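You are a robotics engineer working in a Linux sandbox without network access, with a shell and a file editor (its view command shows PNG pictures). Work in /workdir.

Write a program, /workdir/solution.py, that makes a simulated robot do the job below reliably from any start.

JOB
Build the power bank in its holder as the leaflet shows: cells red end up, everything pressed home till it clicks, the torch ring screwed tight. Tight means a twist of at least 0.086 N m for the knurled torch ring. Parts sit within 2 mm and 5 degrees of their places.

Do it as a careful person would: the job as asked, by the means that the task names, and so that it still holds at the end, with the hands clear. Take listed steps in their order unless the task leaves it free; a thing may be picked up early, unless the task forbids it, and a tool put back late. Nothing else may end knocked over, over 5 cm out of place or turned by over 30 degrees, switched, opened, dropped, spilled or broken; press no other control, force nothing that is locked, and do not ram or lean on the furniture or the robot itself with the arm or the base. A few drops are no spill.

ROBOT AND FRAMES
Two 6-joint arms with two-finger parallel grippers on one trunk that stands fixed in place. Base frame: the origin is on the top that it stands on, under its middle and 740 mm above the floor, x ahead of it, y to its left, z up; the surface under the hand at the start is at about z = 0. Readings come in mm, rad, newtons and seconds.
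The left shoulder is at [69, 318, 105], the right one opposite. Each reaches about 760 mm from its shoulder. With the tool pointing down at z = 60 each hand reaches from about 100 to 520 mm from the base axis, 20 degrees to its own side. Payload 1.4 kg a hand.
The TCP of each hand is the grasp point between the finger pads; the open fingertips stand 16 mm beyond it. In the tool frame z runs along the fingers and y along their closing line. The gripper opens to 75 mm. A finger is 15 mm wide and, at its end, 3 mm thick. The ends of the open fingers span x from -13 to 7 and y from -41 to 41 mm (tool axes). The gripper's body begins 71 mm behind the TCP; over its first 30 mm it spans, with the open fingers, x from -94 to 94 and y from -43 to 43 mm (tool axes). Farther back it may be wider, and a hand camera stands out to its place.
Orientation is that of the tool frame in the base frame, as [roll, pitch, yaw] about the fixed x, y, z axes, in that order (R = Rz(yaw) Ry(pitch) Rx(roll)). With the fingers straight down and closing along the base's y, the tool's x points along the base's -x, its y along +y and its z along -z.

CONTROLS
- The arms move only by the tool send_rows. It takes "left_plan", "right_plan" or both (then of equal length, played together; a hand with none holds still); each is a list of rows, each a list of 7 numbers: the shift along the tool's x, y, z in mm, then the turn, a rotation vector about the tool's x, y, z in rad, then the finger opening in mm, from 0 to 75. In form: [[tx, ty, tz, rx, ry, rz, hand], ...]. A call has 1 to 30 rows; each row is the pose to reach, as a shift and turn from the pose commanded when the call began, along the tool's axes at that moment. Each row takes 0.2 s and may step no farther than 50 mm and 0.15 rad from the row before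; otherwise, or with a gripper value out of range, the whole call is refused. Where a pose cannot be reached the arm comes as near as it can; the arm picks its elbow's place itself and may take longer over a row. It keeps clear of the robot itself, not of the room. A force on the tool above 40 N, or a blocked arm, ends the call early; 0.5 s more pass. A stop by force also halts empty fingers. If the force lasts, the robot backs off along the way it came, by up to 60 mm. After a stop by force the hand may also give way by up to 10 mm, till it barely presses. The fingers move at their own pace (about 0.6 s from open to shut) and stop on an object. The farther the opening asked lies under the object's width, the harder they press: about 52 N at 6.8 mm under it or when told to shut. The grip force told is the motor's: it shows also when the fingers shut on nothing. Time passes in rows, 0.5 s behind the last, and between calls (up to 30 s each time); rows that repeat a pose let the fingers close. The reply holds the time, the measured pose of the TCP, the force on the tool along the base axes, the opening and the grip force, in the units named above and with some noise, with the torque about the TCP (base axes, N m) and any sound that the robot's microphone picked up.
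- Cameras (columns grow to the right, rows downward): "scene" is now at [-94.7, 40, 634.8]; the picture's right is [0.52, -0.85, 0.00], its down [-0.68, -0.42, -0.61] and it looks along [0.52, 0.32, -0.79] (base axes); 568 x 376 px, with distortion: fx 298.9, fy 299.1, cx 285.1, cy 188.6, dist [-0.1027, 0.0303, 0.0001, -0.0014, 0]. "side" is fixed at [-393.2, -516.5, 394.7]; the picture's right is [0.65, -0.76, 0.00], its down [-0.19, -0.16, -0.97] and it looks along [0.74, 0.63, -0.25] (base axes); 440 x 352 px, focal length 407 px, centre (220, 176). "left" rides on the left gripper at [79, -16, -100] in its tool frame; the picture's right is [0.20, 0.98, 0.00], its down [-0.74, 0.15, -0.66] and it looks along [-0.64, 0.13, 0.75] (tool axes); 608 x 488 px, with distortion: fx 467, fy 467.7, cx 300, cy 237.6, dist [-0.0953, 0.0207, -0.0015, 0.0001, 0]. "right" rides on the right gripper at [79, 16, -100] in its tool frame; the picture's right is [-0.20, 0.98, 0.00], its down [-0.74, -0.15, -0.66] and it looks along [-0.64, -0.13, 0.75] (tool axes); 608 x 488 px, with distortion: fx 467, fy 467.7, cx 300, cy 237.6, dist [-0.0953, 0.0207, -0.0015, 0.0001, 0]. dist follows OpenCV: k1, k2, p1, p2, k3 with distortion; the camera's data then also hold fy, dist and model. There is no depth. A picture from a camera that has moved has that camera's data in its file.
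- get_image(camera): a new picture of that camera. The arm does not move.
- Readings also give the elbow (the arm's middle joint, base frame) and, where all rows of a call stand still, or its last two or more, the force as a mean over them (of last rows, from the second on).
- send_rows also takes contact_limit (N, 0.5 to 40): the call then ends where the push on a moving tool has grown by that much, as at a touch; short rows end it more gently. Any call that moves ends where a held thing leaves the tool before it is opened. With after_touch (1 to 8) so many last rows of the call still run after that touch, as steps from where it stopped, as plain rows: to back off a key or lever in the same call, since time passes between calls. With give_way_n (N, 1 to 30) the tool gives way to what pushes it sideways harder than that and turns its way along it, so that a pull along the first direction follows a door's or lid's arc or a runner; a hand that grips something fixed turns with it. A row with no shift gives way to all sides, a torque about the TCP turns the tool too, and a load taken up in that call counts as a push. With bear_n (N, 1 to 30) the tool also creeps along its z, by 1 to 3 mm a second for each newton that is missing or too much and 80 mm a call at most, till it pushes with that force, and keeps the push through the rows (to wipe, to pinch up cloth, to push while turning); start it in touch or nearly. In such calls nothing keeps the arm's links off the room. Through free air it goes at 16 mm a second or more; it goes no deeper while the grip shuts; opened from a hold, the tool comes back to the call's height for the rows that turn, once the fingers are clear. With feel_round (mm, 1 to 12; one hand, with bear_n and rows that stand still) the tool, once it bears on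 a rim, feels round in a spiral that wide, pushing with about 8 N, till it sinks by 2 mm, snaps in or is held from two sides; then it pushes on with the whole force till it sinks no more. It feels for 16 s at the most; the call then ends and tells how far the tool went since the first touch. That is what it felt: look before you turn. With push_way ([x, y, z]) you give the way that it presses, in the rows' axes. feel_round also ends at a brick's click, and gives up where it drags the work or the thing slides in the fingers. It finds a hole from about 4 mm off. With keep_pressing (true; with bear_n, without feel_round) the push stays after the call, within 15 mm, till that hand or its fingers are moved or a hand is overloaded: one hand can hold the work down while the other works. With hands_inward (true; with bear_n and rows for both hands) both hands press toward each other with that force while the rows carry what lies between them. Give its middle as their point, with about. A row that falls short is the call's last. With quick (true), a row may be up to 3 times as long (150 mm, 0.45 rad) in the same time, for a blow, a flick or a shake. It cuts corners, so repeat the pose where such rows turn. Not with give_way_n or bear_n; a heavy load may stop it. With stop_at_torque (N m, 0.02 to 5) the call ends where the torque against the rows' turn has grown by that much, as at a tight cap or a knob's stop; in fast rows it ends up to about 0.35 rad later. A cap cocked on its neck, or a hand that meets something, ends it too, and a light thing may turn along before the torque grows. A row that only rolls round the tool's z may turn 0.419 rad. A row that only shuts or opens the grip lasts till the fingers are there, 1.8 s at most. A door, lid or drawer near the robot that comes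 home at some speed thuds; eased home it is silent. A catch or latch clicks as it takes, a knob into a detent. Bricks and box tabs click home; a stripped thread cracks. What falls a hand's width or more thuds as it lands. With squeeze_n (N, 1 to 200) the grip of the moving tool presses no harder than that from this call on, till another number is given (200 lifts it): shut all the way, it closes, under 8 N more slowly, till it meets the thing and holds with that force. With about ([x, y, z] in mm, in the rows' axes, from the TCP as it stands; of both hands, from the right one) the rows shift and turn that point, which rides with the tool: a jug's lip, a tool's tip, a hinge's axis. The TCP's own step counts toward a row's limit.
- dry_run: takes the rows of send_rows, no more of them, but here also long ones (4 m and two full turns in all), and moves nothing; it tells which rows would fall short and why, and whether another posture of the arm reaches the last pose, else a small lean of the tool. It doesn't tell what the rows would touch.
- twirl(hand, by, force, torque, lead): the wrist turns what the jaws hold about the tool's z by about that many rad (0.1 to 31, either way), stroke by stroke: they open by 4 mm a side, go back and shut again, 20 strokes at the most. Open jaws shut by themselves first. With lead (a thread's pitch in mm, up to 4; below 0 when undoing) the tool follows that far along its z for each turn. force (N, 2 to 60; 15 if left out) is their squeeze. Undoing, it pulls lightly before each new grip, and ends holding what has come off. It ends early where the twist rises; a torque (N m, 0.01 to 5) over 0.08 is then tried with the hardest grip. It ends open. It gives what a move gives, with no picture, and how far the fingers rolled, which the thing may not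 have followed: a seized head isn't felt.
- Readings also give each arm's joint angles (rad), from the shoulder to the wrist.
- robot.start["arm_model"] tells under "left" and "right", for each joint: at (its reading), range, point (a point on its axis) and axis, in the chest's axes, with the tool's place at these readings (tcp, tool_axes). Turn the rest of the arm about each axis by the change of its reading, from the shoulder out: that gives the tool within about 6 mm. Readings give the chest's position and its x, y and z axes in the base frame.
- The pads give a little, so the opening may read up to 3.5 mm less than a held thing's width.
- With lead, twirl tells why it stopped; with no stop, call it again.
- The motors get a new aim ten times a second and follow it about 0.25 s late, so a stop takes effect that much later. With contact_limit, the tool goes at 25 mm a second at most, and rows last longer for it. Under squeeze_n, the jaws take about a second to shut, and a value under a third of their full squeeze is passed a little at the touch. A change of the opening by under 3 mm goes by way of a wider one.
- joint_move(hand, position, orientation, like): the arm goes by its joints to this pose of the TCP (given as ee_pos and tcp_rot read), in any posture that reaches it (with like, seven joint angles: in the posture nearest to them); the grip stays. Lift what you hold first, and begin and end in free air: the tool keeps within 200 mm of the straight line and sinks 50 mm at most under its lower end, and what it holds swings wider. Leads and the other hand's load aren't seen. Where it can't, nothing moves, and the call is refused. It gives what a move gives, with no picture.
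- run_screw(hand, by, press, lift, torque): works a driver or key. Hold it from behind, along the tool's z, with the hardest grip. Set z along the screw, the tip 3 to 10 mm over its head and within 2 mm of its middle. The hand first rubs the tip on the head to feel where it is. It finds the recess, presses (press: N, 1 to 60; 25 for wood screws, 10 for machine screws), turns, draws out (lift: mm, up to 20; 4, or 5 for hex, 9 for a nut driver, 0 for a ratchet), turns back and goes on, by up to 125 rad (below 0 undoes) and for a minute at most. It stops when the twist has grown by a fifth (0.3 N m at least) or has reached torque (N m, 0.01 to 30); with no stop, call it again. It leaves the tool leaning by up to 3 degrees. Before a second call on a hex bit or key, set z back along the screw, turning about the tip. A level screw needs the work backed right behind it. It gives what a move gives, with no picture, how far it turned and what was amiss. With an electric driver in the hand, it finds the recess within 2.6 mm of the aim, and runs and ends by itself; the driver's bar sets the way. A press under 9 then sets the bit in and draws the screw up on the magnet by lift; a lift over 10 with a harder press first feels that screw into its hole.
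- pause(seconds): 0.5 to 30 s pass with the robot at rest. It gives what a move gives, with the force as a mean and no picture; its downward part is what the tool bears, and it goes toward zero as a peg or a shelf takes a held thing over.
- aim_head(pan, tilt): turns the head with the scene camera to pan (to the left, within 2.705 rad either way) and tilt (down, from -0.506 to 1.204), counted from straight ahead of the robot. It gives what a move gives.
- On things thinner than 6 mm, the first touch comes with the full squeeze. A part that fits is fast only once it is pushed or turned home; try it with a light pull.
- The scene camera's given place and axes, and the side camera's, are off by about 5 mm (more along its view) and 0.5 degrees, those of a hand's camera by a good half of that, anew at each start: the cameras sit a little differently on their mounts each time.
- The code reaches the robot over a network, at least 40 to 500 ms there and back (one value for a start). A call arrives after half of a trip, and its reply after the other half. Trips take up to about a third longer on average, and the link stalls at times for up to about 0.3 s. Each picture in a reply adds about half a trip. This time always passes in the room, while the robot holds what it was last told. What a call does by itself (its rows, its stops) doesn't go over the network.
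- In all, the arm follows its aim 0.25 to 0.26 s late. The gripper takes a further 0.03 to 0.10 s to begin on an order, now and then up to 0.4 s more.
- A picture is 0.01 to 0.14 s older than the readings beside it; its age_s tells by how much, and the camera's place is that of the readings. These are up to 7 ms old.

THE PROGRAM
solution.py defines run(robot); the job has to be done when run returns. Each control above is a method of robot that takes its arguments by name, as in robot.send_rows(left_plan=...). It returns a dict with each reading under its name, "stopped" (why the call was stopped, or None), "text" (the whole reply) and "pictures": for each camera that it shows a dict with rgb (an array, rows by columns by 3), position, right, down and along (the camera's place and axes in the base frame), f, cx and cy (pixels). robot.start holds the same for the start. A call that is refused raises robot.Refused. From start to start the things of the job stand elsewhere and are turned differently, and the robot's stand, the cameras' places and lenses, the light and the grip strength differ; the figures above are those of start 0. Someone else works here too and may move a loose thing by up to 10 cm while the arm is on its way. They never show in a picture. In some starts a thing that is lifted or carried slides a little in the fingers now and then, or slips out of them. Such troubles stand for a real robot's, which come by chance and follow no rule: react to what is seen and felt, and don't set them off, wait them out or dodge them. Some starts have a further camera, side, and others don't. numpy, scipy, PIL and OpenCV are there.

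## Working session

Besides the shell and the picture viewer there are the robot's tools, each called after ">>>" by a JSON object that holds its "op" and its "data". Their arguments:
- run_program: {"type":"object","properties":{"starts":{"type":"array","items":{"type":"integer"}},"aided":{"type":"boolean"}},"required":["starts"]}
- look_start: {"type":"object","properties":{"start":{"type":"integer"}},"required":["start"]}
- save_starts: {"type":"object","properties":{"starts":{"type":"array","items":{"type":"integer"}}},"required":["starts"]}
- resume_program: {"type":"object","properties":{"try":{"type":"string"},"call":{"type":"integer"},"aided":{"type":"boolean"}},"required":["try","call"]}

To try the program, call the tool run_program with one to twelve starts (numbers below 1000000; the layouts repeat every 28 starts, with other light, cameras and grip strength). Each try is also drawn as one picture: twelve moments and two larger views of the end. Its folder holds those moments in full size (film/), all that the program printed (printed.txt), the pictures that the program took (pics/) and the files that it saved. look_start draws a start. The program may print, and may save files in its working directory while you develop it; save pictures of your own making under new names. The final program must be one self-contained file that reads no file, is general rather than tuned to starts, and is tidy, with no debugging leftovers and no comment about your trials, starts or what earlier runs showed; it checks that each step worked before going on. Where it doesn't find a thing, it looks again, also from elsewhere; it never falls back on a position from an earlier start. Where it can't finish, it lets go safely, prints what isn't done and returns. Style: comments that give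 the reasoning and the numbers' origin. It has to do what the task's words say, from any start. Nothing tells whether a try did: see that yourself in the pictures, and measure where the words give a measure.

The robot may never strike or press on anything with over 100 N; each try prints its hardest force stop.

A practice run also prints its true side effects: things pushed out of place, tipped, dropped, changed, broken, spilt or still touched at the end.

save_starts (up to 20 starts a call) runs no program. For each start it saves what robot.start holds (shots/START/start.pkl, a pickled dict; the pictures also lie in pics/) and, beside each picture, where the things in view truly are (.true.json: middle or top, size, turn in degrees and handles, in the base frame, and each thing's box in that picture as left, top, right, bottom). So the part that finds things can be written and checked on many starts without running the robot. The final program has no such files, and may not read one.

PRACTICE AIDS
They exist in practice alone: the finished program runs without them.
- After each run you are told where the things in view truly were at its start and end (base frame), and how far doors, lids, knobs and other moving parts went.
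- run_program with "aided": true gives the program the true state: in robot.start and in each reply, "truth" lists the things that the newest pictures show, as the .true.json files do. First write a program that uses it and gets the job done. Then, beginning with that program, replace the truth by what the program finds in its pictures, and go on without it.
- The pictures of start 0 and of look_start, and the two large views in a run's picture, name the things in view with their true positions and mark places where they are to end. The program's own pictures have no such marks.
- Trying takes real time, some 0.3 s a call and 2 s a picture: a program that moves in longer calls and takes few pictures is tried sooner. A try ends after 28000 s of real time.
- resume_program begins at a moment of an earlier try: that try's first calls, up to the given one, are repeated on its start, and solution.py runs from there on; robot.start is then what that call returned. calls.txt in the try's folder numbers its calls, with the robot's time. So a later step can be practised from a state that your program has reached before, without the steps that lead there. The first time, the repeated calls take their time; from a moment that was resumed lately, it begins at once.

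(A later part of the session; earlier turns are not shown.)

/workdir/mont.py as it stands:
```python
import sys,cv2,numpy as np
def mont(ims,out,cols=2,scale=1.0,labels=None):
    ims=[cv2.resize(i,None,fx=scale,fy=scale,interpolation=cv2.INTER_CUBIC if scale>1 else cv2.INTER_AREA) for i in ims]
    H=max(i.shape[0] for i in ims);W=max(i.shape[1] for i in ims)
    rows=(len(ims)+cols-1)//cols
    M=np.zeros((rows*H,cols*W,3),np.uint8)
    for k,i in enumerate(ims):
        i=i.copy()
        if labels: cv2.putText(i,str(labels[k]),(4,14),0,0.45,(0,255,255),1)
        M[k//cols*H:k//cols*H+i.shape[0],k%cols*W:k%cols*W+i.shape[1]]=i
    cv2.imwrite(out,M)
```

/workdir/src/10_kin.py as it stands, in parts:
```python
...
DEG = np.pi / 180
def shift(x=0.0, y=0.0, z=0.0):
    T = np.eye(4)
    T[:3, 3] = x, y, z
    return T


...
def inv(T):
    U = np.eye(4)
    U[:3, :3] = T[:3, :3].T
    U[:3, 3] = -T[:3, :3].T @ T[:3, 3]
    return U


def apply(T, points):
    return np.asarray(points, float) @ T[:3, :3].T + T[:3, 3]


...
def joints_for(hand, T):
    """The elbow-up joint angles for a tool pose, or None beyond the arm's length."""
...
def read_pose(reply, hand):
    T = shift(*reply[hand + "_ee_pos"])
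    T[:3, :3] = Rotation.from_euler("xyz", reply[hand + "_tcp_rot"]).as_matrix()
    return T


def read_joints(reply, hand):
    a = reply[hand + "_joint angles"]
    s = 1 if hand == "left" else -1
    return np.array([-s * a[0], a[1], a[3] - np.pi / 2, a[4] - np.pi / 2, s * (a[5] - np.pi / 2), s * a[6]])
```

>>> {"op": "run_program", "data": {"starts": [0,1,2], "aided": true}}

```text
start 0: the program ran to its end; ended at 215 s after 139 calls; force stops 0; side effects: none; picture: runs/004_start0/film.png
truly, at the start (base frame, mm): blue contact plate middle [378.0, 539.0, 13.0], turned -83.0 degrees; red contact plate middle [451.0, 546.0, 13.0], turned -87.0 degrees; torch reflector middle [549.0, 168.0, 5.0], turned 77.0 degrees; grey cell spacer middle [184.0, 348.0, 5.0], turned -113.0 degrees; lithium cell middle [266.0, 230.0, 33.0], turned 7.0 degrees; lithium cell middle [261.0, 136.0, 37.0], turned -43.0 degrees; lithium cell middle [261.0, 96.0, 37.0], turned 4.0 degrees; lithium cell middle [261.0, 56.0, 37.0], turned 51.0 degrees; lithium cell middle [160.0, -40.0, 33.0], turned -10.0 degrees; lithium cell middle [404.0, 355.0, 33.0], turned 62.0 degrees; lithium cell middle [362.0, 174.0, 37.0], turned 68.0 degrees; lithium cell middle [373.0, 136.0, 37.0], turned 115.0 degrees; lithium cell middle [385.0, 97.0, 37.0], turned 162.0 degrees; lithium cell middle [396.0, 59.0, 37.0], turned -151.0 degrees; orange cell spacer middle [156.0, 134.0, 8.0], turned 58.0 degrees; power bank board middle [198.0, 473.0, 7.0], turned 143.0 degrees
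truly, at the end (base frame, mm): blue contact plate middle [378.0, 539.0, 13.0], turned -83.0 degrees; red contact plate middle [451.0, 546.0, 13.0], turned -87.0 degrees; torch reflector middle [549.0, 168.0, 5.0], turned 77.0 degrees; grey cell spacer middle [184.0, 348.0, 5.0], turned -113.0 degrees; lithium cell middle [266.0, 230.0, 33.0], turned 7.0 degrees; lithium cell middle [261.0, 136.0, 37.0], turned -43.0 degrees; lithium cell middle [261.0, 96.0, 37.0], turned 4.0 degrees; lithium cell middle [261.0, 56.0, 37.0], turned 51.0 degrees; lithium cell middle [160.0, -40.0, 33.0], turned -10.0 degrees; lithium cell middle [404.0, 355.0, 33.0], turned 62.0 degrees; lithium cell middle [362.0, 174.0, 37.0], turned 68.0 degrees; lithium cell middle [373.0, 136.0, 37.0], turned 115.0 degrees; lithium cell middle [385.0, 97.0, 37.0], turned 162.0 degrees; lithium cell middle [396.0, 59.0, 37.0], turned -151.0 degrees; orange cell spacer middle [156.0, 134.0, 8.0], turned 58.0 degrees; power bank board middle [198.0, 473.0, 7.0], turned 143.0 degrees
skip ['holder'] -100 -15 0 240
skip ['holder'] -50 -15 0 240
skip ['holder'] 0 -15 0 240
skip ['holder'] 50 -15 0 240
skip ['holder'] 100 -15 0 240
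skip ['blue contact plate'] 80 0 0 250
skip ['blue contact plate'] 0 -12 0 230
skip ['red contact plate'] 80 0 0 250
skip ['red contact plate'] 80 0 0 190
skip ['red contact plate'] 0 -12 0 230
skip ['red contact plate'] 0 0 0 185
skip ['red contact plate'] -80 0 0 250
skip ['power bank board'] 0 25 0 250
skip ['grey cell spacer'] 80 0 0 190
skip ['grey cell spacer'] 0 -12 0 230
skip ['grey cell spacer'] 0 0 0 185
skip ['grey cell spacer'] 0 25 0 250
skip ['grey cell spacer'] -80 0 0 250
skip ['grey cell spacer'] -80 0 0 190
skip ['orange cell spacer'] 0 25 0 250
skip ['cell'] 0 0 0 230
skip ['cell'] 0 0 0 230
skip ['cover'] 0 0 0 230
skip ['ring'] 0 0 0 230
skip ['reflector'] 0 0 0 230
skip ['sleeve'] 0 0 0 230
skip ['sleeve'] 0 15 0 180

start 1: the program ran to its end; ended at 87 s after 68 calls; force stops 1, the hardest at 41 N; side effects: none; picture: runs/004_start1/film.png
truly, at the start (base frame, mm): blue contact plate middle [361.0, 130.0, 13.0], turned -88.0 degrees; red contact plate middle [435.0, 130.0, 13.0], turned -92.0 degrees; torch reflector middle [240.0, -418.0, 5.0], turned 93.0 degrees; grey cell spacer middle [158.0, 170.0, 5.0], turned -150.0 degrees; lithium cell middle [192.0, -175.0, 37.0], turned -97.0 degrees; lithium cell middle [187.0, -215.0, 37.0], turned -50.0 degrees; lithium cell middle [183.0, -255.0, 37.0], turned -3.0 degrees; lithium cell middle [178.0, -295.0, 37.0], turned 44.0 degrees; lithium cell middle [345.0, -349.0, 33.0], turned -7.0 degrees; lithium cell middle [367.0, -146.0, 33.0], turned 91.0 degrees; lithium cell middle [255.0, -217.0, 37.0], turned 59.0 degrees; lithium cell middle [261.0, -257.0, 37.0], turned 106.0 degrees; lithium cell middle [267.0, -296.0, 37.0], turned 153.0 degrees; lithium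 cell middle [273.0, -336.0, 37.0], turned -160.0 degrees; orange cell spacer middle [419.0, -235.0, 8.0], turned -94.0 degrees; power bank board middle [192.0, 29.0, 7.0], turned -39.0 degrees
truly, at the end (base frame, mm): blue contact plate middle [361.0, 130.0, 13.0], turned -88.0 degrees; red contact plate middle [435.0, 130.0, 13.0], turned -92.0 degrees; torch reflector middle [240.0, -418.0, 5.0], turned 93.0 degrees; grey cell spacer middle [158.0, 170.0, 5.0], turned -150.0 degrees; lithium cell middle [192.0, -175.0, 37.0], turned -97.0 degrees; lithium cell middle [187.0, -215.0, 37.0], turned -50.0 degrees; lithium cell middle [183.0, -255.0, 37.0], turned -3.0 degrees; lithium cell middle [178.0, -295.0, 37.0], turned 44.0 degrees; lithium cell middle [345.0, -349.0, 33.0], turned -7.0 degrees; lithium cell middle [367.0, -146.0, 33.0], turned 91.0 degrees; lithium cell middle [255.0, -217.0, 37.0], turned 59.0 degrees; lithium cell middle [261.0, -257.0, 37.0], turned 106.0 degrees; lithium cell middle [267.0, -296.0, 37.0], turned 153.0 degrees; lithium cell middle [273.0, -336.0, 37.0], turned -160.0 degrees; orange cell spacer middle [419.0, -235.0, 8.0], turned -94.0 degrees; power bank board middle [192.0, 29.0, 7.0], turned -39.0 degrees
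ed contact plate'] None [('left hand out of reach, approached as far as the arm can', 'row 2 (row 2: joint 4 at its end (1 is at the shoulder); short by 20.0 mm and 0.0 rad)')]
['red contact plate'] None [('left hand out of reach, approached as far as the arm can', 'row 1 (row 1: joint 4 at its end (1 is at the shoulder); short by 11.0 mm and 0.0 rad)')]
['power bank board'] None [('left hand out of reach, approached as far as the arm can', 'row 5 (row 5: joint 4 at its end (1 is at the shoulder); short by 20.0 mm and 0.122 rad)')]
skip ['power bank board'] 0 -12 0 230
['power bank board'] None [('left hand out of reach, approached as far as the arm can', 'row 9 (row 9: joint 4 at its end (1 is at the shoulder); short by 2.0 mm and 0.052 rad)')]
['power bank board'] None [('left hand out of reach, approached as far as the arm can', 'row 1 (row 1: joint 4 at its end (1 is at the shoulder); short by 23.0 mm and 0.0 rad)')]
['power bank board'] None [('left hand out of reach, approached as far as the arm can', 'row 1 (row 1: joint 4 at its end (1 is at the shoulder); short by 18.0 mm and 0.0 rad)')]
['power bank board'] None [('left hand out of reach, approached as far as the arm can', 'row 1 (row 1: joint 4 at its end (1 is at the shoulder); short by 19.0 mm and 0.0 rad)')]
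['grey cell spacer'] None [('left hand out of reach, approached as far as the arm can', 'row 1 (row 1: joint 4 at its end (1 is at the shoulder); short by 21.0 mm and 0.0 rad)')]
['grey cell spacer'] None [('left hand out of reach, approached as far as the arm can', 'row 6 (row 6: joint 4 at its end (1 is at the shoulder); short by 2.0 mm and 0.052 rad)')]
['grey cell spacer'] None [('left hand out of reach, approached as far as the arm can', 'row 1 (row 1: joint 4 at its end (1 is at the shoulder); short by 7.0 mm and 0.0 rad)')]
skip ['grey cell spacer'] 0 25 0 250
['grey cell spacer'] None [('left hand out of reach, approached as far as the arm can', 'row 1 (row 1: joint 4 at its end (1 is at the shoulder); short by 23.0 mm and 0.0 rad)')]
['grey cell spacer'] None [('left hand out of reach, approached as far as the arm can', 'row 2 (row 2: joint 4 at its end (1 is at the shoulder); short by 16.0 mm and 0.0 rad)')]
skip ['orange cell spacer'] 80 0 0 250
skip ['orange cell spacer'] 80 0 0 190
skip ['orange cell spacer'] 0 -12 0 230
skip ['orange cell spacer'] 0 0 0 185
skip ['orange cell spacer'] 0 25 0 250
skip ['orange cell spacer'] -80 0 0 250
skip ['orange cell spacer'] -80 0 0 190

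start 2: the program ran to its end; ended at 154 s after 118 calls; force stops 0; side effects: none; picture: runs/004_start2/film.png
truly, at the start (base frame, mm): blue contact plate middle [312.0, 569.0, 13.0], turned -72.0 degrees; red contact plate middle [384.0, 589.0, 13.0], turned -76.0 degrees; torch reflector middle [209.0, -44.0, 5.0], turned -111.0 degrees; grey cell spacer middle [92.0, 533.0, 5.0], turned -103.0 degrees; lithium cell middle [130.0, 193.0, 37.0], turned -68.0 degrees; lithium cell middle [145.0, 156.0, 37.0], turned -21.0 degrees; lithium cell middle [160.0, 119.0, 37.0], turned 26.0 degrees; lithium cell middle [175.0, 81.0, 37.0], turned 73.0 degrees; lithium cell middle [355.0, 10.0, 33.0], turned 61.0 degrees; lithium cell middle [445.0, 313.0, 33.0], turned 32.0 degrees; lithium cell middle [444.0, 117.0, 33.0], turned -99.0 degrees; lithium cell middle [315.0, 143.0, 37.0], turned 100.0 degrees; lithium cell middle [317.0, 103.0, 37.0], turned 147.0 degrees; lithium cell middle [318.0, 63.0, 37.0], turned -166.0 degrees; orange cell spacer middle [390.0, 343.0, 8.0], turned -96.0 degrees; power bank board middle [193.0, 471.0, 7.0], turned -4.0 degrees
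truly, at the end (base frame, mm): blue contact plate middle [312.0, 569.0, 13.0], turned -72.0 degrees; red contact plate middle [384.0, 589.0, 13.0], turned -76.0 degrees; torch reflector middle [209.0, -44.0, 5.0], turned -111.0 degrees; grey cell spacer middle [92.0, 533.0, 5.0], turned -103.0 degrees; lithium cell middle [130.0, 193.0, 37.0], turned -68.0 degrees; lithium cell middle [145.0, 156.0, 37.0], turned -21.0 degrees; lithium cell middle [160.0, 119.0, 37.0], turned 26.0 degrees; lithium cell middle [175.0, 81.0, 37.0], turned 73.0 degrees; lithium cell middle [355.0, 10.0, 33.0], turned 61.0 degrees; lithium cell middle [445.0, 313.0, 33.0], turned 32.0 degrees; lithium cell middle [444.0, 117.0, 33.0], turned -99.0 degrees; lithium cell middle [315.0, 143.0, 37.0], turned 100.0 degrees; lithium cell middle [317.0, 103.0, 37.0], turned 147.0 degrees; lithium cell middle [318.0, 63.0, 37.0], turned -166.0 degrees; orange cell spacer middle [390.0, 343.0, 8.0], turned -96.0 degrees; power bank board middle [193.0, 471.0, 7.0], turned -4.0 degrees
skip ['holder'] -100 -15 0 240
skip ['holder'] -50 -15 0 240
skip ['holder'] 0 -15 0 240
skip ['holder'] 50 -15 0 240
skip ['holder'] 100 -15 0 240
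skip ['blue contact plate'] 0 -12 0 230
skip ['red contact plate'] 80 0 0 250
skip ['red contact plate'] 0 -12 0 230
skip ['red contact plate'] -80 0 0 250
skip ['power bank board'] 0 25 0 250
['grey cell spacer'] None [('left hand out of reach, approached as far as the arm can', "row 8 (row 8: the arm would meet the robot's body; short by 15.0 mm and 0.0 rad)")]
skip ['orange cell spacer'] 0 -12 0 230
```

```bash
cd /workdir; head -3 runs/004_start1/printed.txt | cut -c1-300; cat > t1.py <<'E'
exec(open('src/10_kin.py').read())
import pickle
from mont import *
np.set_printoptions(precision=2,suppress=True,linewidth=200)
L=pickle.load(open('runs/004_start1/log.pkl','rb'))
for n,k,r,c,t in L[1:5]: print(n,r['left_ee_pos'],r['right_ee_pos'],r['left_ft_force'],r['stopped'],[(a,b) for a,b in r.items() if not a.startswith(('left_','right_','chest','truth','head'))])
for s in(0,2):
  L=pickle.load(open(f'runs/004_start{s}/log.pkl','rb'))
  pq=None;D=[]
  for n,k,r,c,t in L[1:]:
    if 'left_ee_pos' in r and ('left_plan' in k or k.get('hand')=='left'):
        q=joints_for('left',c['left']);m=read_joints(r,'left')
        if pq is not None and len(D)<22: D.append(1);print(s,(q-pq)/DEG,(m-q)/DEG,np.array(r['left_ft_force']),(joints_for('left',read_pose(r,'left'))-m)/DEG if len(D)<4 else '')
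        pq=q
ims=[]
for s in (0,1):
  L=pickle.load(open(f'runs/004_start{s}/log.pkl','rb'))
  ims+=[r['pictures']['scene']['rgb'][:,:,::-1] for n,k,r,c,t in L if k.get('camera')=='scene']
mont(ims,'v/a.png',3,1)
E
python3 t1.py
```

```text
[''] stopped in row 14 (left hand): the force on the tool passed its limit at 41 N (the readings are from after the stop); the commanded pose is now the measured one []
skip ['holder'] -100 0 0 260
skip ['holder'] -100 -15 0 240
joint_move [398.4, 295.0, 139.6] [397.5, -294.4, 121.7] [-7.7, -1.4, -4.6] None [('stopped', None), ('clock', 1.0), ('pictures', {})]
send_rows [287.6, 409.3, 276.8] [397.7, -294.1, 121.6] [0.1, -2.7, -2.6] stopped in row 14 (left hand): the force on the tool passed its limit at 41 N (the readings are from after the stop); the commanded pose is now the measured one [('stopped', 'stopped in row 14 (left hand): the force on the tool passed its limit at 41 N (the readings are from after the stop); the commanded pose is now the measured one'), ('clock', 4.7), ("left joints allow a turn about the tool's z of", [2.094, -2.269]), ('the left forearm leant on something, up to 28 N', ''), ('stops so far', '1, the hardest at 41 N'), ('stopped in row 14 (left hand)', 'the force on the tool passed its limit at 41 N (the readings are from after the stop); the commanded pose is now the measured one'), ('pictures', {})]
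joint_move [285.3, 414.4, 275.5] [398.0, -294.6, 134.4] [1.0, -2.6, -0.6] None [('stopped', None), ('clock', 5.8), ('the left forearm leant on something, up to 6 N', ''), ('stops so far', '1, the hardest at 41 N'), ('pictures', {})]
send_rows [285.3, 414.4, 275.5] [79.5, -557.3, 260.3] [-0.6, -2.9, -0.5] None [('stopped', None), ('clock', 10.4), ("right joints allow a turn about the tool's z of", [2.094, -2.094]), ('the left forearm leant on something, up to 7 N', ''), ('stops so far', '1, the hardest at 41 N'), ('pictures', {})]
0 [ 23.66 -34.44  10.83  -5.04   0.    62.28] [-0.17  0.17 -0.16  0.24  0.41  0.  ] [-0.2  3.5  4.6] [ 0.    0.02 -0.01 -0.02  0.04  0.13]
0 [-85.94   0.    -0.     0.    -0.     0.  ] [ 0.17  0.34  0.01  0.36 -0.62 -0.11] [-3.7  1.3 -5.6] [ 0.09 -0.04  0.01 -0.05 -0.07 -0.03]
0 [  6.21   6.98  21.04   0.63   0.   -99.63] [-0.54 -0.62  0.   -0.16 -0.1   0.51] [-2.8 -0.7 -1.4] [-0.01  0.06 -0.08  0.03 -0.02  0.09]
0 [-16.97 -17.58  19.72 -13.52  13.99  16.89] [ 0.45  0.46 -0.41  0.53 -1.09 -0.45] [4.1 0.4 1.9] 
0 [ 29.52  19.96 -14.77   9.43 -28.64 -29.86] [-0.26 -0.48 -0.48  0.32  0.57  0.47] [-2.7 -0.9  1.4] 
0 [-19.97  -0.6    7.46 -10.09  14.65  20.38] [ 0.   -0.28 -0.72  0.61 -0.5  -0.09] [-0.5  1.8  3.5] 
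0 [  5.77  -0.67 -13.44  14.1    0.    44.23] [-0.15  0.16  0.63 -0.77 -0.27 -0.43] [ 2.2 -1.2 -0.1] 
0 [-16.12 -16.38  19.   -13.81  14.14  16.05] [ 0.55  0.27 -0.26  0.32 -0.67 -0.67] [ 5.4 -0.2  3.3] 
0 [ 29.24  20.79 -16.25   9.61 -28.86 -29.55] [-0.09 -0.64 -0.4   0.28  0.4   0.46] [1.2 0.7 3.3] 
0 [-17.01   2.51   4.38  -9.85  14.71  17.39] [ 0.24 -0.58 -0.71  1.08 -0.5  -0.48] [0.8 0.1 2.3] 
0 [ 3.75 -5.   -8.97 13.97 -0.   46.25] [-0.3   0.52  0.59 -0.68 -0.27 -0.27] [1.9 0.  0.1] 
0 [-14.41 -16.58  19.04 -14.03  13.83  14.32] [-0.1   0.32 -0.29  0.63 -0.36  0.14] [3.7 0.4 1.9] 
0 [ 29.25  22.12 -17.02   9.84 -28.46 -29.6 ] [-0.25 -0.49 -0.35  0.08  0.71  0.4 ] [-1.1  0.   1.9] 
0 [-13.26   2.35   3.78  -9.5   14.63  13.7 ] [ 0.3  -0.44 -0.64  0.58 -0.68 -0.29] [0.  1.3 2.2] 
0 [-0.23 -6.53 -7.15 13.68 -0.   50.23] [ 0.01  0.76 -0.3  -0.89 -0.39 -0.21] [3.8 1.6 0.9] 
0 [-13.04 -17.91  19.81 -14.12  13.27  12.93] [ 0.16  0.57 -0.4   0.44 -0.66 -0.43] [3.6 0.7 2.3] 
0 [ 29.5   23.02 -16.51   9.84 -27.7  -29.91] [ 0.06 -0.62  0.53 -0.52  0.41  0.15] [-1.  -1.9 -0.8] 
0 [-10.6   -0.58   6.05  -9.61  14.43  11.13] [ 0.46 -0.28  0.15  0.27 -0.91 -0.66] [1.9 0.4 2.4] 
0 [-3.97 -4.66 -9.22 13.88 -0.   53.97] [ 0.14  0.6   0.38 -0.67 -0.27 -0.32] [ 2.3  0.2 -0.1] 
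0 [-12.75 -19.45  20.74 -14.    12.81  12.64] [ 0.51  0.57 -0.82  0.61 -0.99 -0.76] [3.5 0.3 3. ] 
0 [ 29.83  22.91 -15.08   9.65 -27.04 -30.31] [-0.15 -0.68  0.62 -0.61  0.73  0.56] [-2.2 -1.6 -1.1] 
0 [-10.31  -4.65   9.58  -9.7   14.24  10.91] [ 0.19 -0.21 -0.37  0.55 -0.62 -0.15] [0.9 0.7 2.6] 
2 [ 86.77 -36.9   14.36  -6.11   0.    -0.82] [-0.17  0.46 -0.16 -0.05 -0.1  -0.17] [ 1.3 -1.3 -1.4] [ 0.05 -0.08  0.04 -0.1  -0.01  0.  ]
2 [-85.94   0.    -0.     0.    -0.     0.  ] [ 0.29 -0.06  0.36  0.24  0.01  0.29] [-2.6  0.9 -3. ] [ 0.    0.06 -0.1   0.14 -0.01  0.1 ]
2 [  6.7    6.6   21.38   0.66   0.   -99.63] [-0.11 -0.47 -0.63 -0.08  0.13  0.11] [ 0.6 -0.7  1.6] [ 0.03  0.01 -0.03 -0.07 -0.05  0.1 ]
2 [-17.13 -17.58  19.6  -13.36  14.02  17.05] [ 0.35  0.15 -0.35  0.68 -0.6  -0.21] [0.7 2.1 0.4] 
2 [ 29.76  19.97 -14.64   9.28 -28.67 -30.1 ] [-0.25 -0.74 -0.43  0.4   0.57  0.27] [ 1.  -0.4  3.5] 
2 [-20.1   -0.62   7.47 -10.11  14.65  20.52] [ 0.6  -0.41 -0.79  1.11 -0.79 -0.83] [0.2 0.8 3.9] 
2 [  5.81  -0.66 -13.44  14.11   0.    44.19] [-0.22  0.25  0.68 -0.74 -0.27 -0.33] [-0.6 -1.4 -2.9] 
2 [-16.26 -16.37  18.88 -13.66  14.18  16.19] [ 0.45  0.69 -0.79  0.67 -0.76 -0.43] [ 4.8 -0.6  3.6] 
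2 [ 29.47  20.79 -16.12   9.45 -28.88 -29.78] [-0.25 -0.68 -0.48  0.39  0.51  0.08] [ 0.9 -0.4  2.2] 
2 [-17.11   2.51   4.4   -9.88  14.71  17.5 ] [ 0.36 -0.38 -0.47  0.59 -0.5  -0.52] [-0.4  0.5  2.6] 
2 [ 3.77 -5.   -9.   14.    0.   46.23] [-0.2   0.73  0.62 -0.7  -0.39 -0.46] [ 0.7  0.4 -2.2] 
2 [-14.54 -16.57  18.92 -13.89  13.86  14.45] [ 0.13  0.69 -0.6   0.76 -0.39 -0.12] [5.4 1.1 3.6] 
2 [ 29.47  22.13 -16.88   9.67 -28.48 -29.82] [-0.12 -0.42  0.24 -0.09  0.42  0.08] [-1.8 -1.6  0. ] 
2 [-13.34   2.34   3.81  -9.54  14.62  13.78] [ 0.33 -0.69 -0.48  0.51 -0.5  -0.58] [0.1 0.8 2.9] 
2 [-0.23 -6.54 -7.19 13.72  0.   50.23] [ 0.22  0.74 -0.45 -0.67 -0.1  -0.51] [-0.1  1.6 -1.9] 
2 [-13.15 -17.91  19.68 -13.97  13.3   13.04] [ 0.47  0.54 -0.54  0.58 -0.51 -0.37] [2.8 0.9 3. ] 
2 [ 29.71  23.04 -16.38   9.68 -27.72 -30.13] [-0.24 -0.78  0.71 -0.68  0.51  0.59] [-1.7 -1.8 -1.4] 
2 [-10.67  -0.59   6.06  -9.63  14.42  11.19] [ 0.23 -0.36 -0.54  0.64 -0.5  -0.4 ] [3.2 1.5 2.9] 
2 [-4.   -4.67 -9.25 13.91  0.   54.  ] [ 0.27  0.41  0.69 -1.01 -0.22 -0.31] [ 2.3  1.3 -0.5] 
2 [-12.86 -19.45  20.61 -13.84  12.83  12.75] [ 0.53  0.55 -0.38  0.45 -0.56 -0.29] [ 5.4 -0.7  4.1] 
2 [ 30.04  22.94 -14.95   9.5  -27.06 -30.53] [-0.24 -0.5   0.53 -0.57  0.43  0.16] [-2.3 -2.1 -1.3] 
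2 [-10.37  -4.68   9.58  -9.7   14.23  10.97] [ 0.34 -0.12 -0.62  0.82 -0.68 -0.61] [2.1 1.2 2. ] 
```

View /workdir/v/a.png

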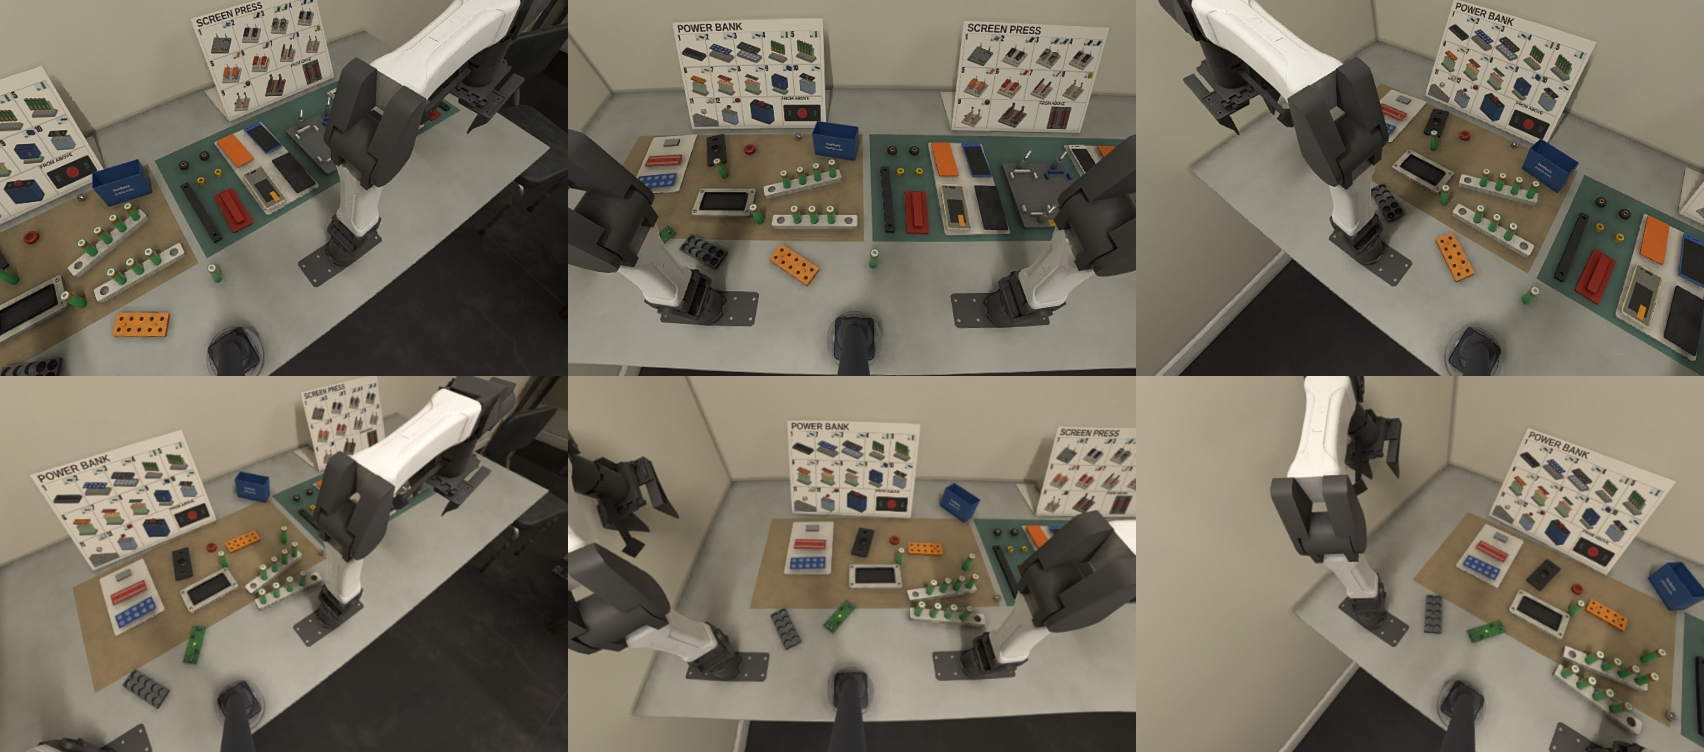

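```bash
cd /workdir; cat > data.py <<'E'
exec(open('src/10_kin.py').read())
import pickle
from mont import *
np.set_printoptions(precision=2,suppress=True,linewidth=200)
def views(run,h='left'):
    L=pickle.load(open(f'runs/{run}/log.pkl','rb'));out=[];pq=None;last=None;prev=None
    for n,k,r,c,t in L:
        if h+'_ee_pos' in r: prev=last;last=r
        if k.get('camera')==h: out.append(dict(tag=t,pic=r['pictures'][h],T=read_pose(last,h),q=read_joints(last,h),dq=read_joints(last,h)-read_joints(prev,h),cmd=c[h],g=last[h+'_grip_width'],truth=r.get('truth')))
    return out
E
python3 -c "
from data import *
V=views('004_start0')
print([(i,v['tag'][:6]) for i,v in enumerate(V)])
I=[27,28,29,32,33,35,37,38,40,42,44,47]
mont([V[i]['pic']['rgb'][::-1,::-1,::-1][150:] for i in I],'v/a.png',3,1,I)"
```

```text
[(0, 'holder'), (1, 'holder'), (2, 'holder'), (3, 'holder'), (4, 'holder'), (5, 'holder'), (6, 'holder'), (7, 'holder'), (8, 'holder'), (9, 'holder'), (10, 'holder'), (11, 'holder'), (12, 'holder'), (13, 'holder'), (14, 'holder'), (15, 'holder'), (16, 'holder'), (17, 'holder'), (18, 'holder'), (19, 'holder'), (20, 'finger'), (21, 'finger'), (22, 'finger'), (23, 'finger'), (24, 'finger'), (25, 'finger'), (26, 'finger'), (27, 'blue c'), (28, 'blue c'), (29, 'blue c'), (30, 'blue c'), (31, 'red co'), (32, 'power '), (33, 'power '), (34, 'power '), (35, 'power '), (36, 'power '), (37, 'power '), (38, 'grey c'), (39, 'orange'), (40, 'orange'), (41, 'orange'), (42, 'orange'), (43, 'orange'), (44, 'orange'), (45, 'cell'), (46, 'cell'), (47, 'cell'), (48, 'cell'), (49, 'cell'), (50, 'cell'), (51, 'cover'), (52, 'cover'), (53, 'cover'), (54, 'ring'), (55, 'ring'), (56, 'ring'), (57, 'reflec'), (58, 'reflec'), (59, 'sleeve'), (60, 'sleeve')]
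```

View /workdir/v/a.png

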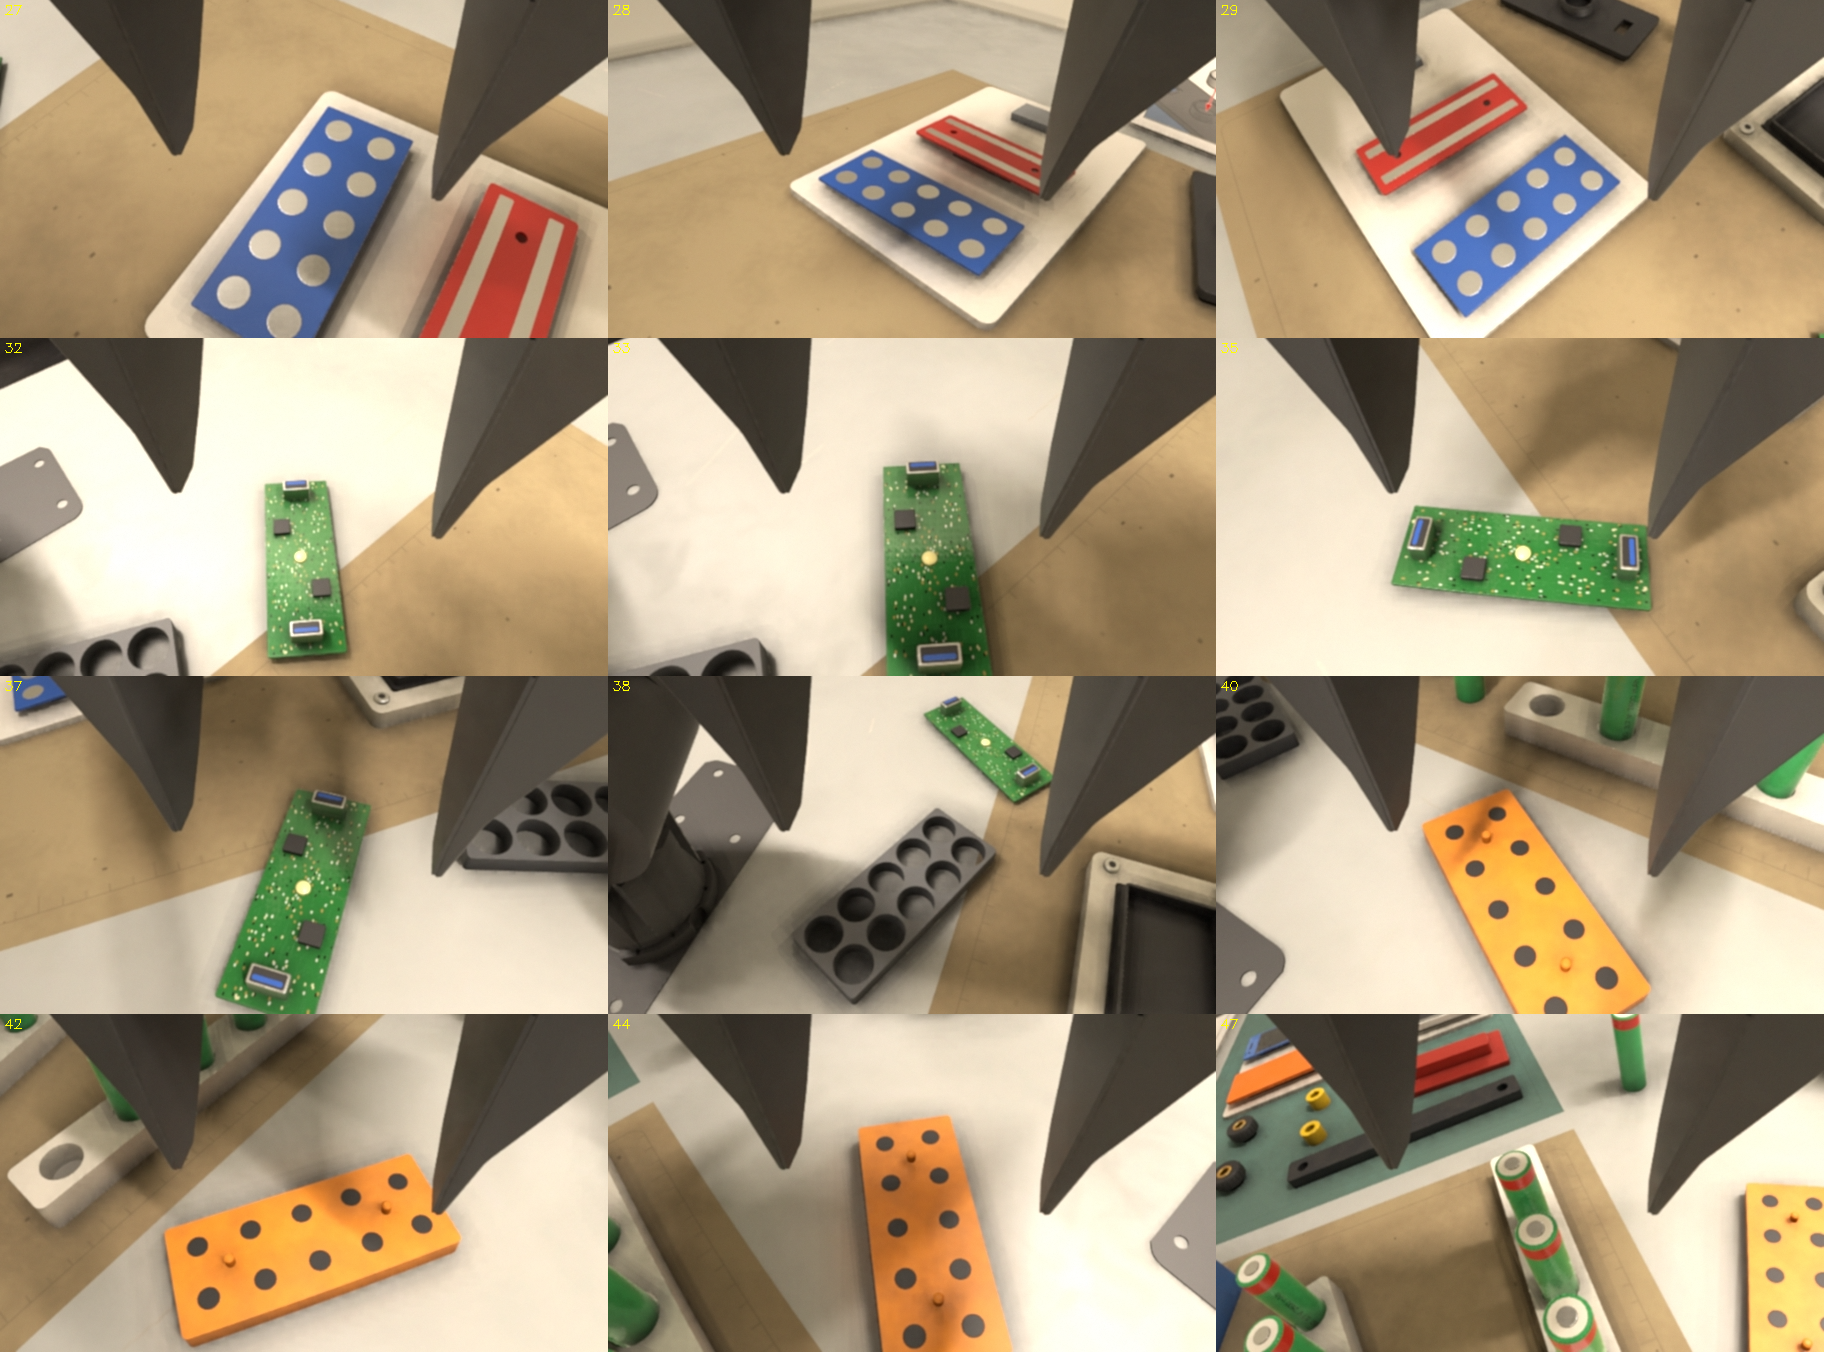

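```bash
cd /workdir; python3 -c "
from data import *
V=views('004_start0')
I=[52,55,58,59,60,19,20,22,25]
mont([V[i]['pic']['rgb'][::-1,::-1,::-1] for i in I],'v/a.png',3,0.9,I)"
```

```text
(no output)
```

View /workdir/v/a.png

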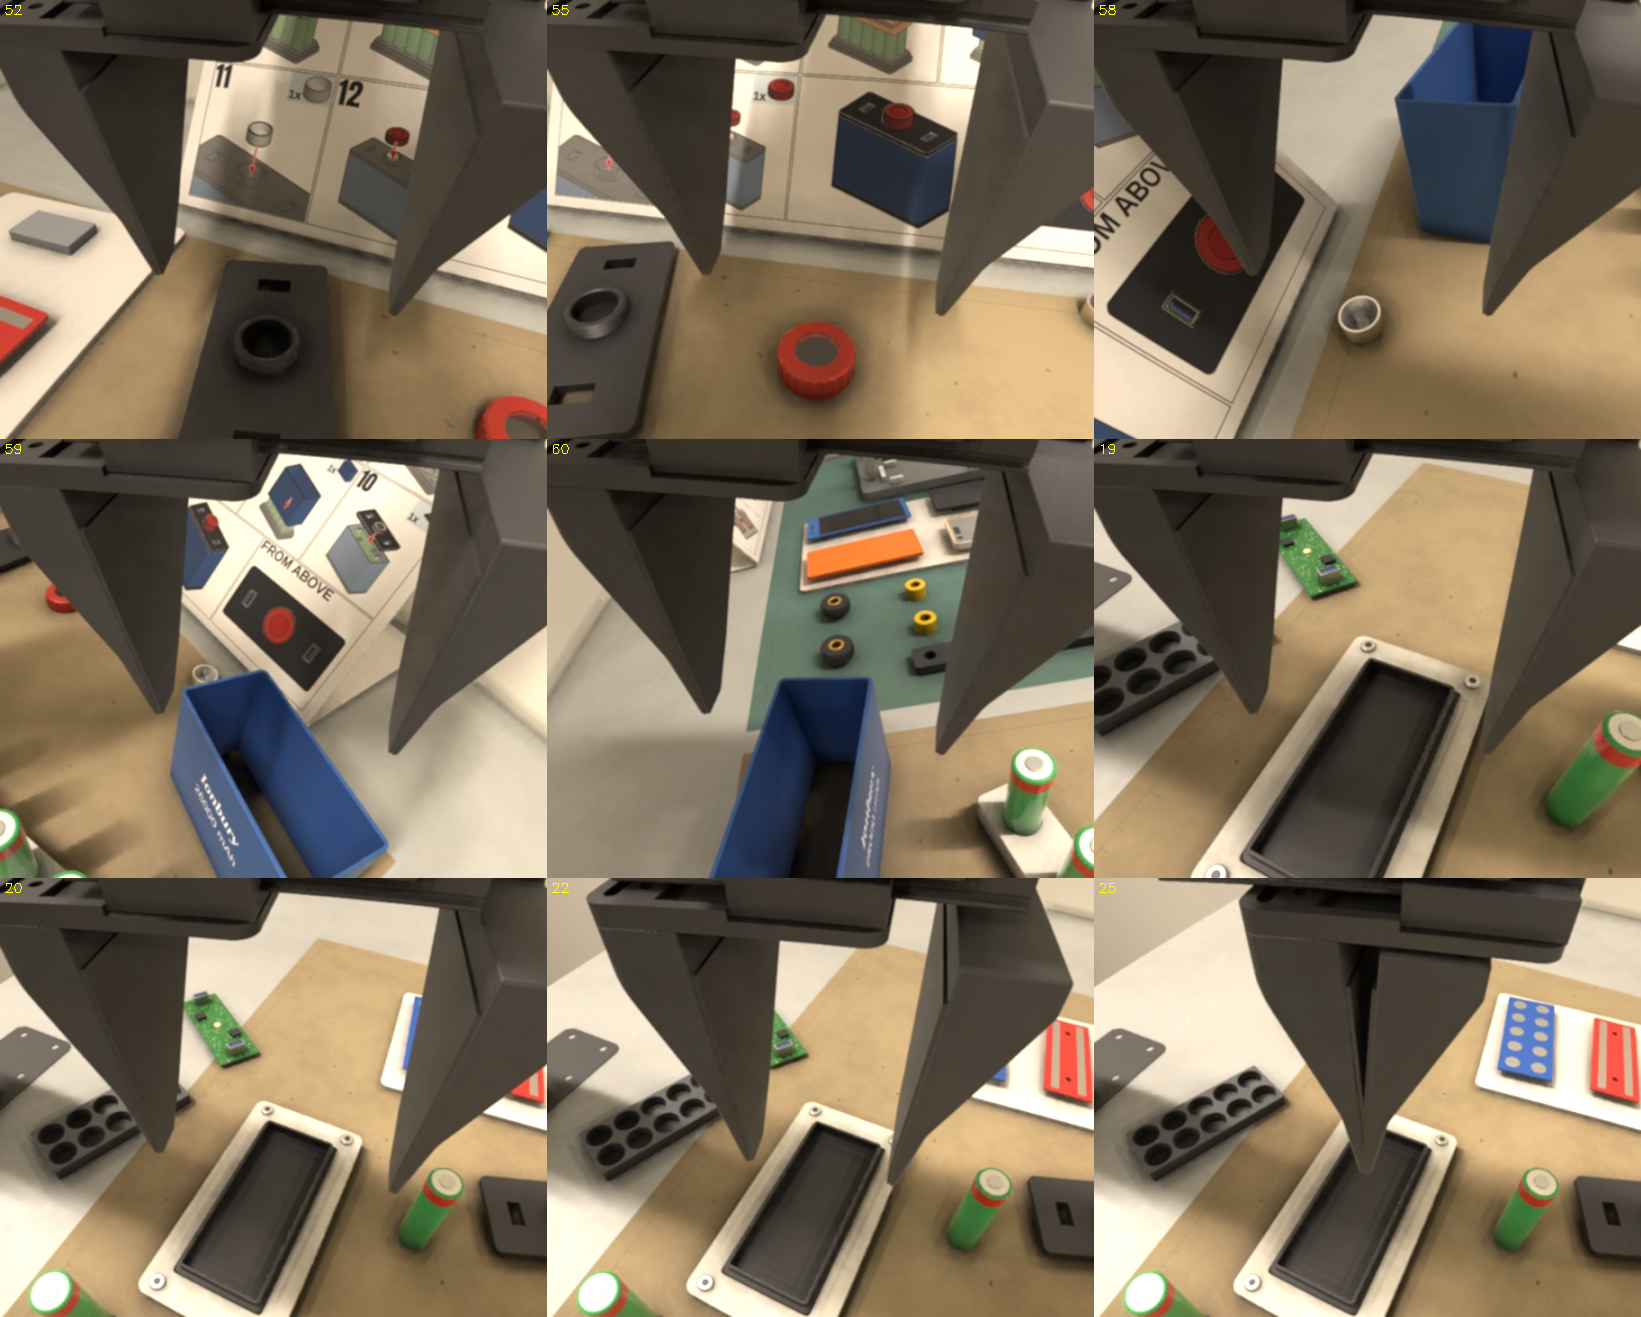

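```bash
cd /workdir; cat > t1.py <<'E'
from data import *
np.set_printoptions(precision=4)
V=views('004_start0')
for v in V[20:27]: print(v['q'],v['T'][:3,3],v['T'][:2,2],v['pic']['position'],v['pic']['along'],v['g'],v['pic']['age_s'])
E
python3 t1.py
cat > src/20_cam.py <<'E'

# ----------------------------------------------------------------------------
# Pictures, and fitting a thing's edges to them.
# ----------------------------------------------------------------------------
GREY = np.array([1.0, 1.0, 1.0]) / 3


class Picture:
    """A picture with its lens. pose is the camera's pose in the base frame, as well as it is known."""

    def __init__(self, data):
        self.rgb = np.ascontiguousarray(data["rgb"])
        self.height, self.width = self.rgb.shape[:2]
        self.focal = np.array([data["f"], data.get("fy", data["f"])], float)
        self.centre = np.array([data["cx"], data["cy"]], float)
        self.dist = np.array(data.get("dist", np.zeros(5)), float)
        self.pose = shift(*data["position"])
        axes = np.column_stack([data["right"], data["down"], data["along"]])
        self.pose[:3, :3] = Rotation.from_matrix(axes).as_matrix()
        # In logarithms a shadow is only an offset, the same in all three colours.
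        self.log = np.log(cv2.GaussianBlur(self.rgb.astype(np.float32), (0, 0), 0.6) + 12)
        self.clear = np.ones((self.height, self.width), bool)  # False where the robot hides the room

    def project(self, P):
        """Pixels of points given in the camera's frame."""
        z = np.maximum(P[..., 2], 1.0)
        x, y = np.clip(P[..., 0] / z, -3, 3), np.clip(P[..., 1] / z, -3, 3)
        k1, k2, p1, p2, k3 = self.dist
        r2 = x * x + y * y
        g = 1 + r2 * (k1 + r2 * (k2 + r2 * k3))
        u = x * g + 2 * p1 * x * y + p2 * (r2 + 2 * x * x)
        v = y * g + p1 * (r2 + 2 * y * y) + 2 * p2 * x * y
        return np.stack([u, v], -1) * self.focal + self.centre

    def pixels(self, points):
        """Pixels of points given in the base frame."""
        return self.project(apply(inv(self.pose), points))

    def rays(self, uv):
        K = np.array([[self.focal[0], 0, self.centre[0]], [0, self.focal[1], self.centre[1]], [0, 0, 1]])
        xy = cv2.undistortPoints(np.array(uv, float).reshape(-1, 1, 2), K, self.dist)[:, 0]
        return np.c_[xy, np.ones(len(xy))]

    def on_plane(self, uv, z):
        """Where the pixels' rays meet the level plane at height z."""
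        d = self.rays(uv) @ self.pose[:3, :3].T
        return self.pose[:3, 3] + d * ((z - self.pose[2, 3]) / np.minimum(d[:, 2:], -1e-3))

    def sees(self, uv, margin=2):
        u, v = np.rint(uv[..., 0]).astype(int), np.rint(uv[..., 1]).astype(int)
        inside = (u >= margin) & (u < self.width - margin) & (v >= margin) & (v < self.height - margin)
        return inside & self.clear[np.clip(v, 0, self.height - 1), np.clip(u, 0, self.width - 1)]


def sample(image, uv):
    """The image's values at a two-dimensional array of pixels."""
    uv = uv.astype(np.float32)
    return cv2.remap(image, uv[..., 0], uv[..., 1], cv2.INTER_LINEAR, borderMode=cv2.BORDER_REPLICATE)

E
cat >> data.py <<'E'
exec(open('src/20_cam.py').read())
E
cat > t1.py <<'E'
from data import *
V=views('004_start0')
ims=[]
for i,c,z in((19,(320,330),12),(16,(320,330),12),(27,(378,539),14),(42,(156,134),10)):
    p=Picture(V[i]['pic']);g=np.arange(-90,90,0.25)
    Y,X=np.meshgrid(c[1]-g,c[0]-g)
    im=sample(p.rgb,p.pixels(np.stack([X,Y,0*X+z],-1)))
    ims.append(im[:,:,::-1][130:-130] if i!=42 else im[130:-130,:,::-1])
mont(ims,'v/a.png',2,1)
E
python3 t1.py
```

```text
[ 0.14   -0.014   0.2072 -0.2028 -0.0118  1.717 ] [340.6 293.7 141. ] [ 0.0103 -0.0116] [377.3 224.5 242.5] [-0.3007  0.5714 -0.7636] 74.6 0.089
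[ 0.14   -0.01    0.2022 -0.1988 -0.0108  1.717 ] [340.8 293.9 141. ] [ 0.0065 -0.0095] [377.8 224.4 242.1] [-0.3046  0.5721 -0.7616] 55.1 0.07
[ 0.14   -0.01    0.2022 -0.1988 -0.0108  1.717 ] [341.  293.9 141.1] [ 0.0078 -0.0102] [377.9 224.5 242.2] [-0.3038  0.5719 -0.7621] 44.0 0.081
[ 0.14   -0.01    0.2022 -0.1988 -0.0108  1.717 ] [341.  293.9 141.1] [ 0.0078 -0.0102] [377.9 224.6 242.3] [-0.3036  0.5719 -0.7622] 29.9 0.069
[ 0.14   -0.01    0.2022 -0.1988 -0.0108  1.717 ] [341.  293.9 141.1] [ 0.0078 -0.0102] [377.9 224.6 242.3] [-0.3036  0.5719 -0.7621] 18.3 0.093
[ 0.14   -0.01    0.2022 -0.1988 -0.0108  1.717 ] [341.1 293.9 141.1] [ 0.0078 -0.0102] [377.9 224.5 242.3] [-0.3035  0.5719 -0.7621] 0.0 0.094
[ 0.14   -0.01    0.2022 -0.1988 -0.0108  1.717 ] [341.1 293.9 141.2] [ 0.0078 -0.0102] [377.9 224.5 242.3] [-0.3034  0.572  -0.7621] 74.9 0.093
```

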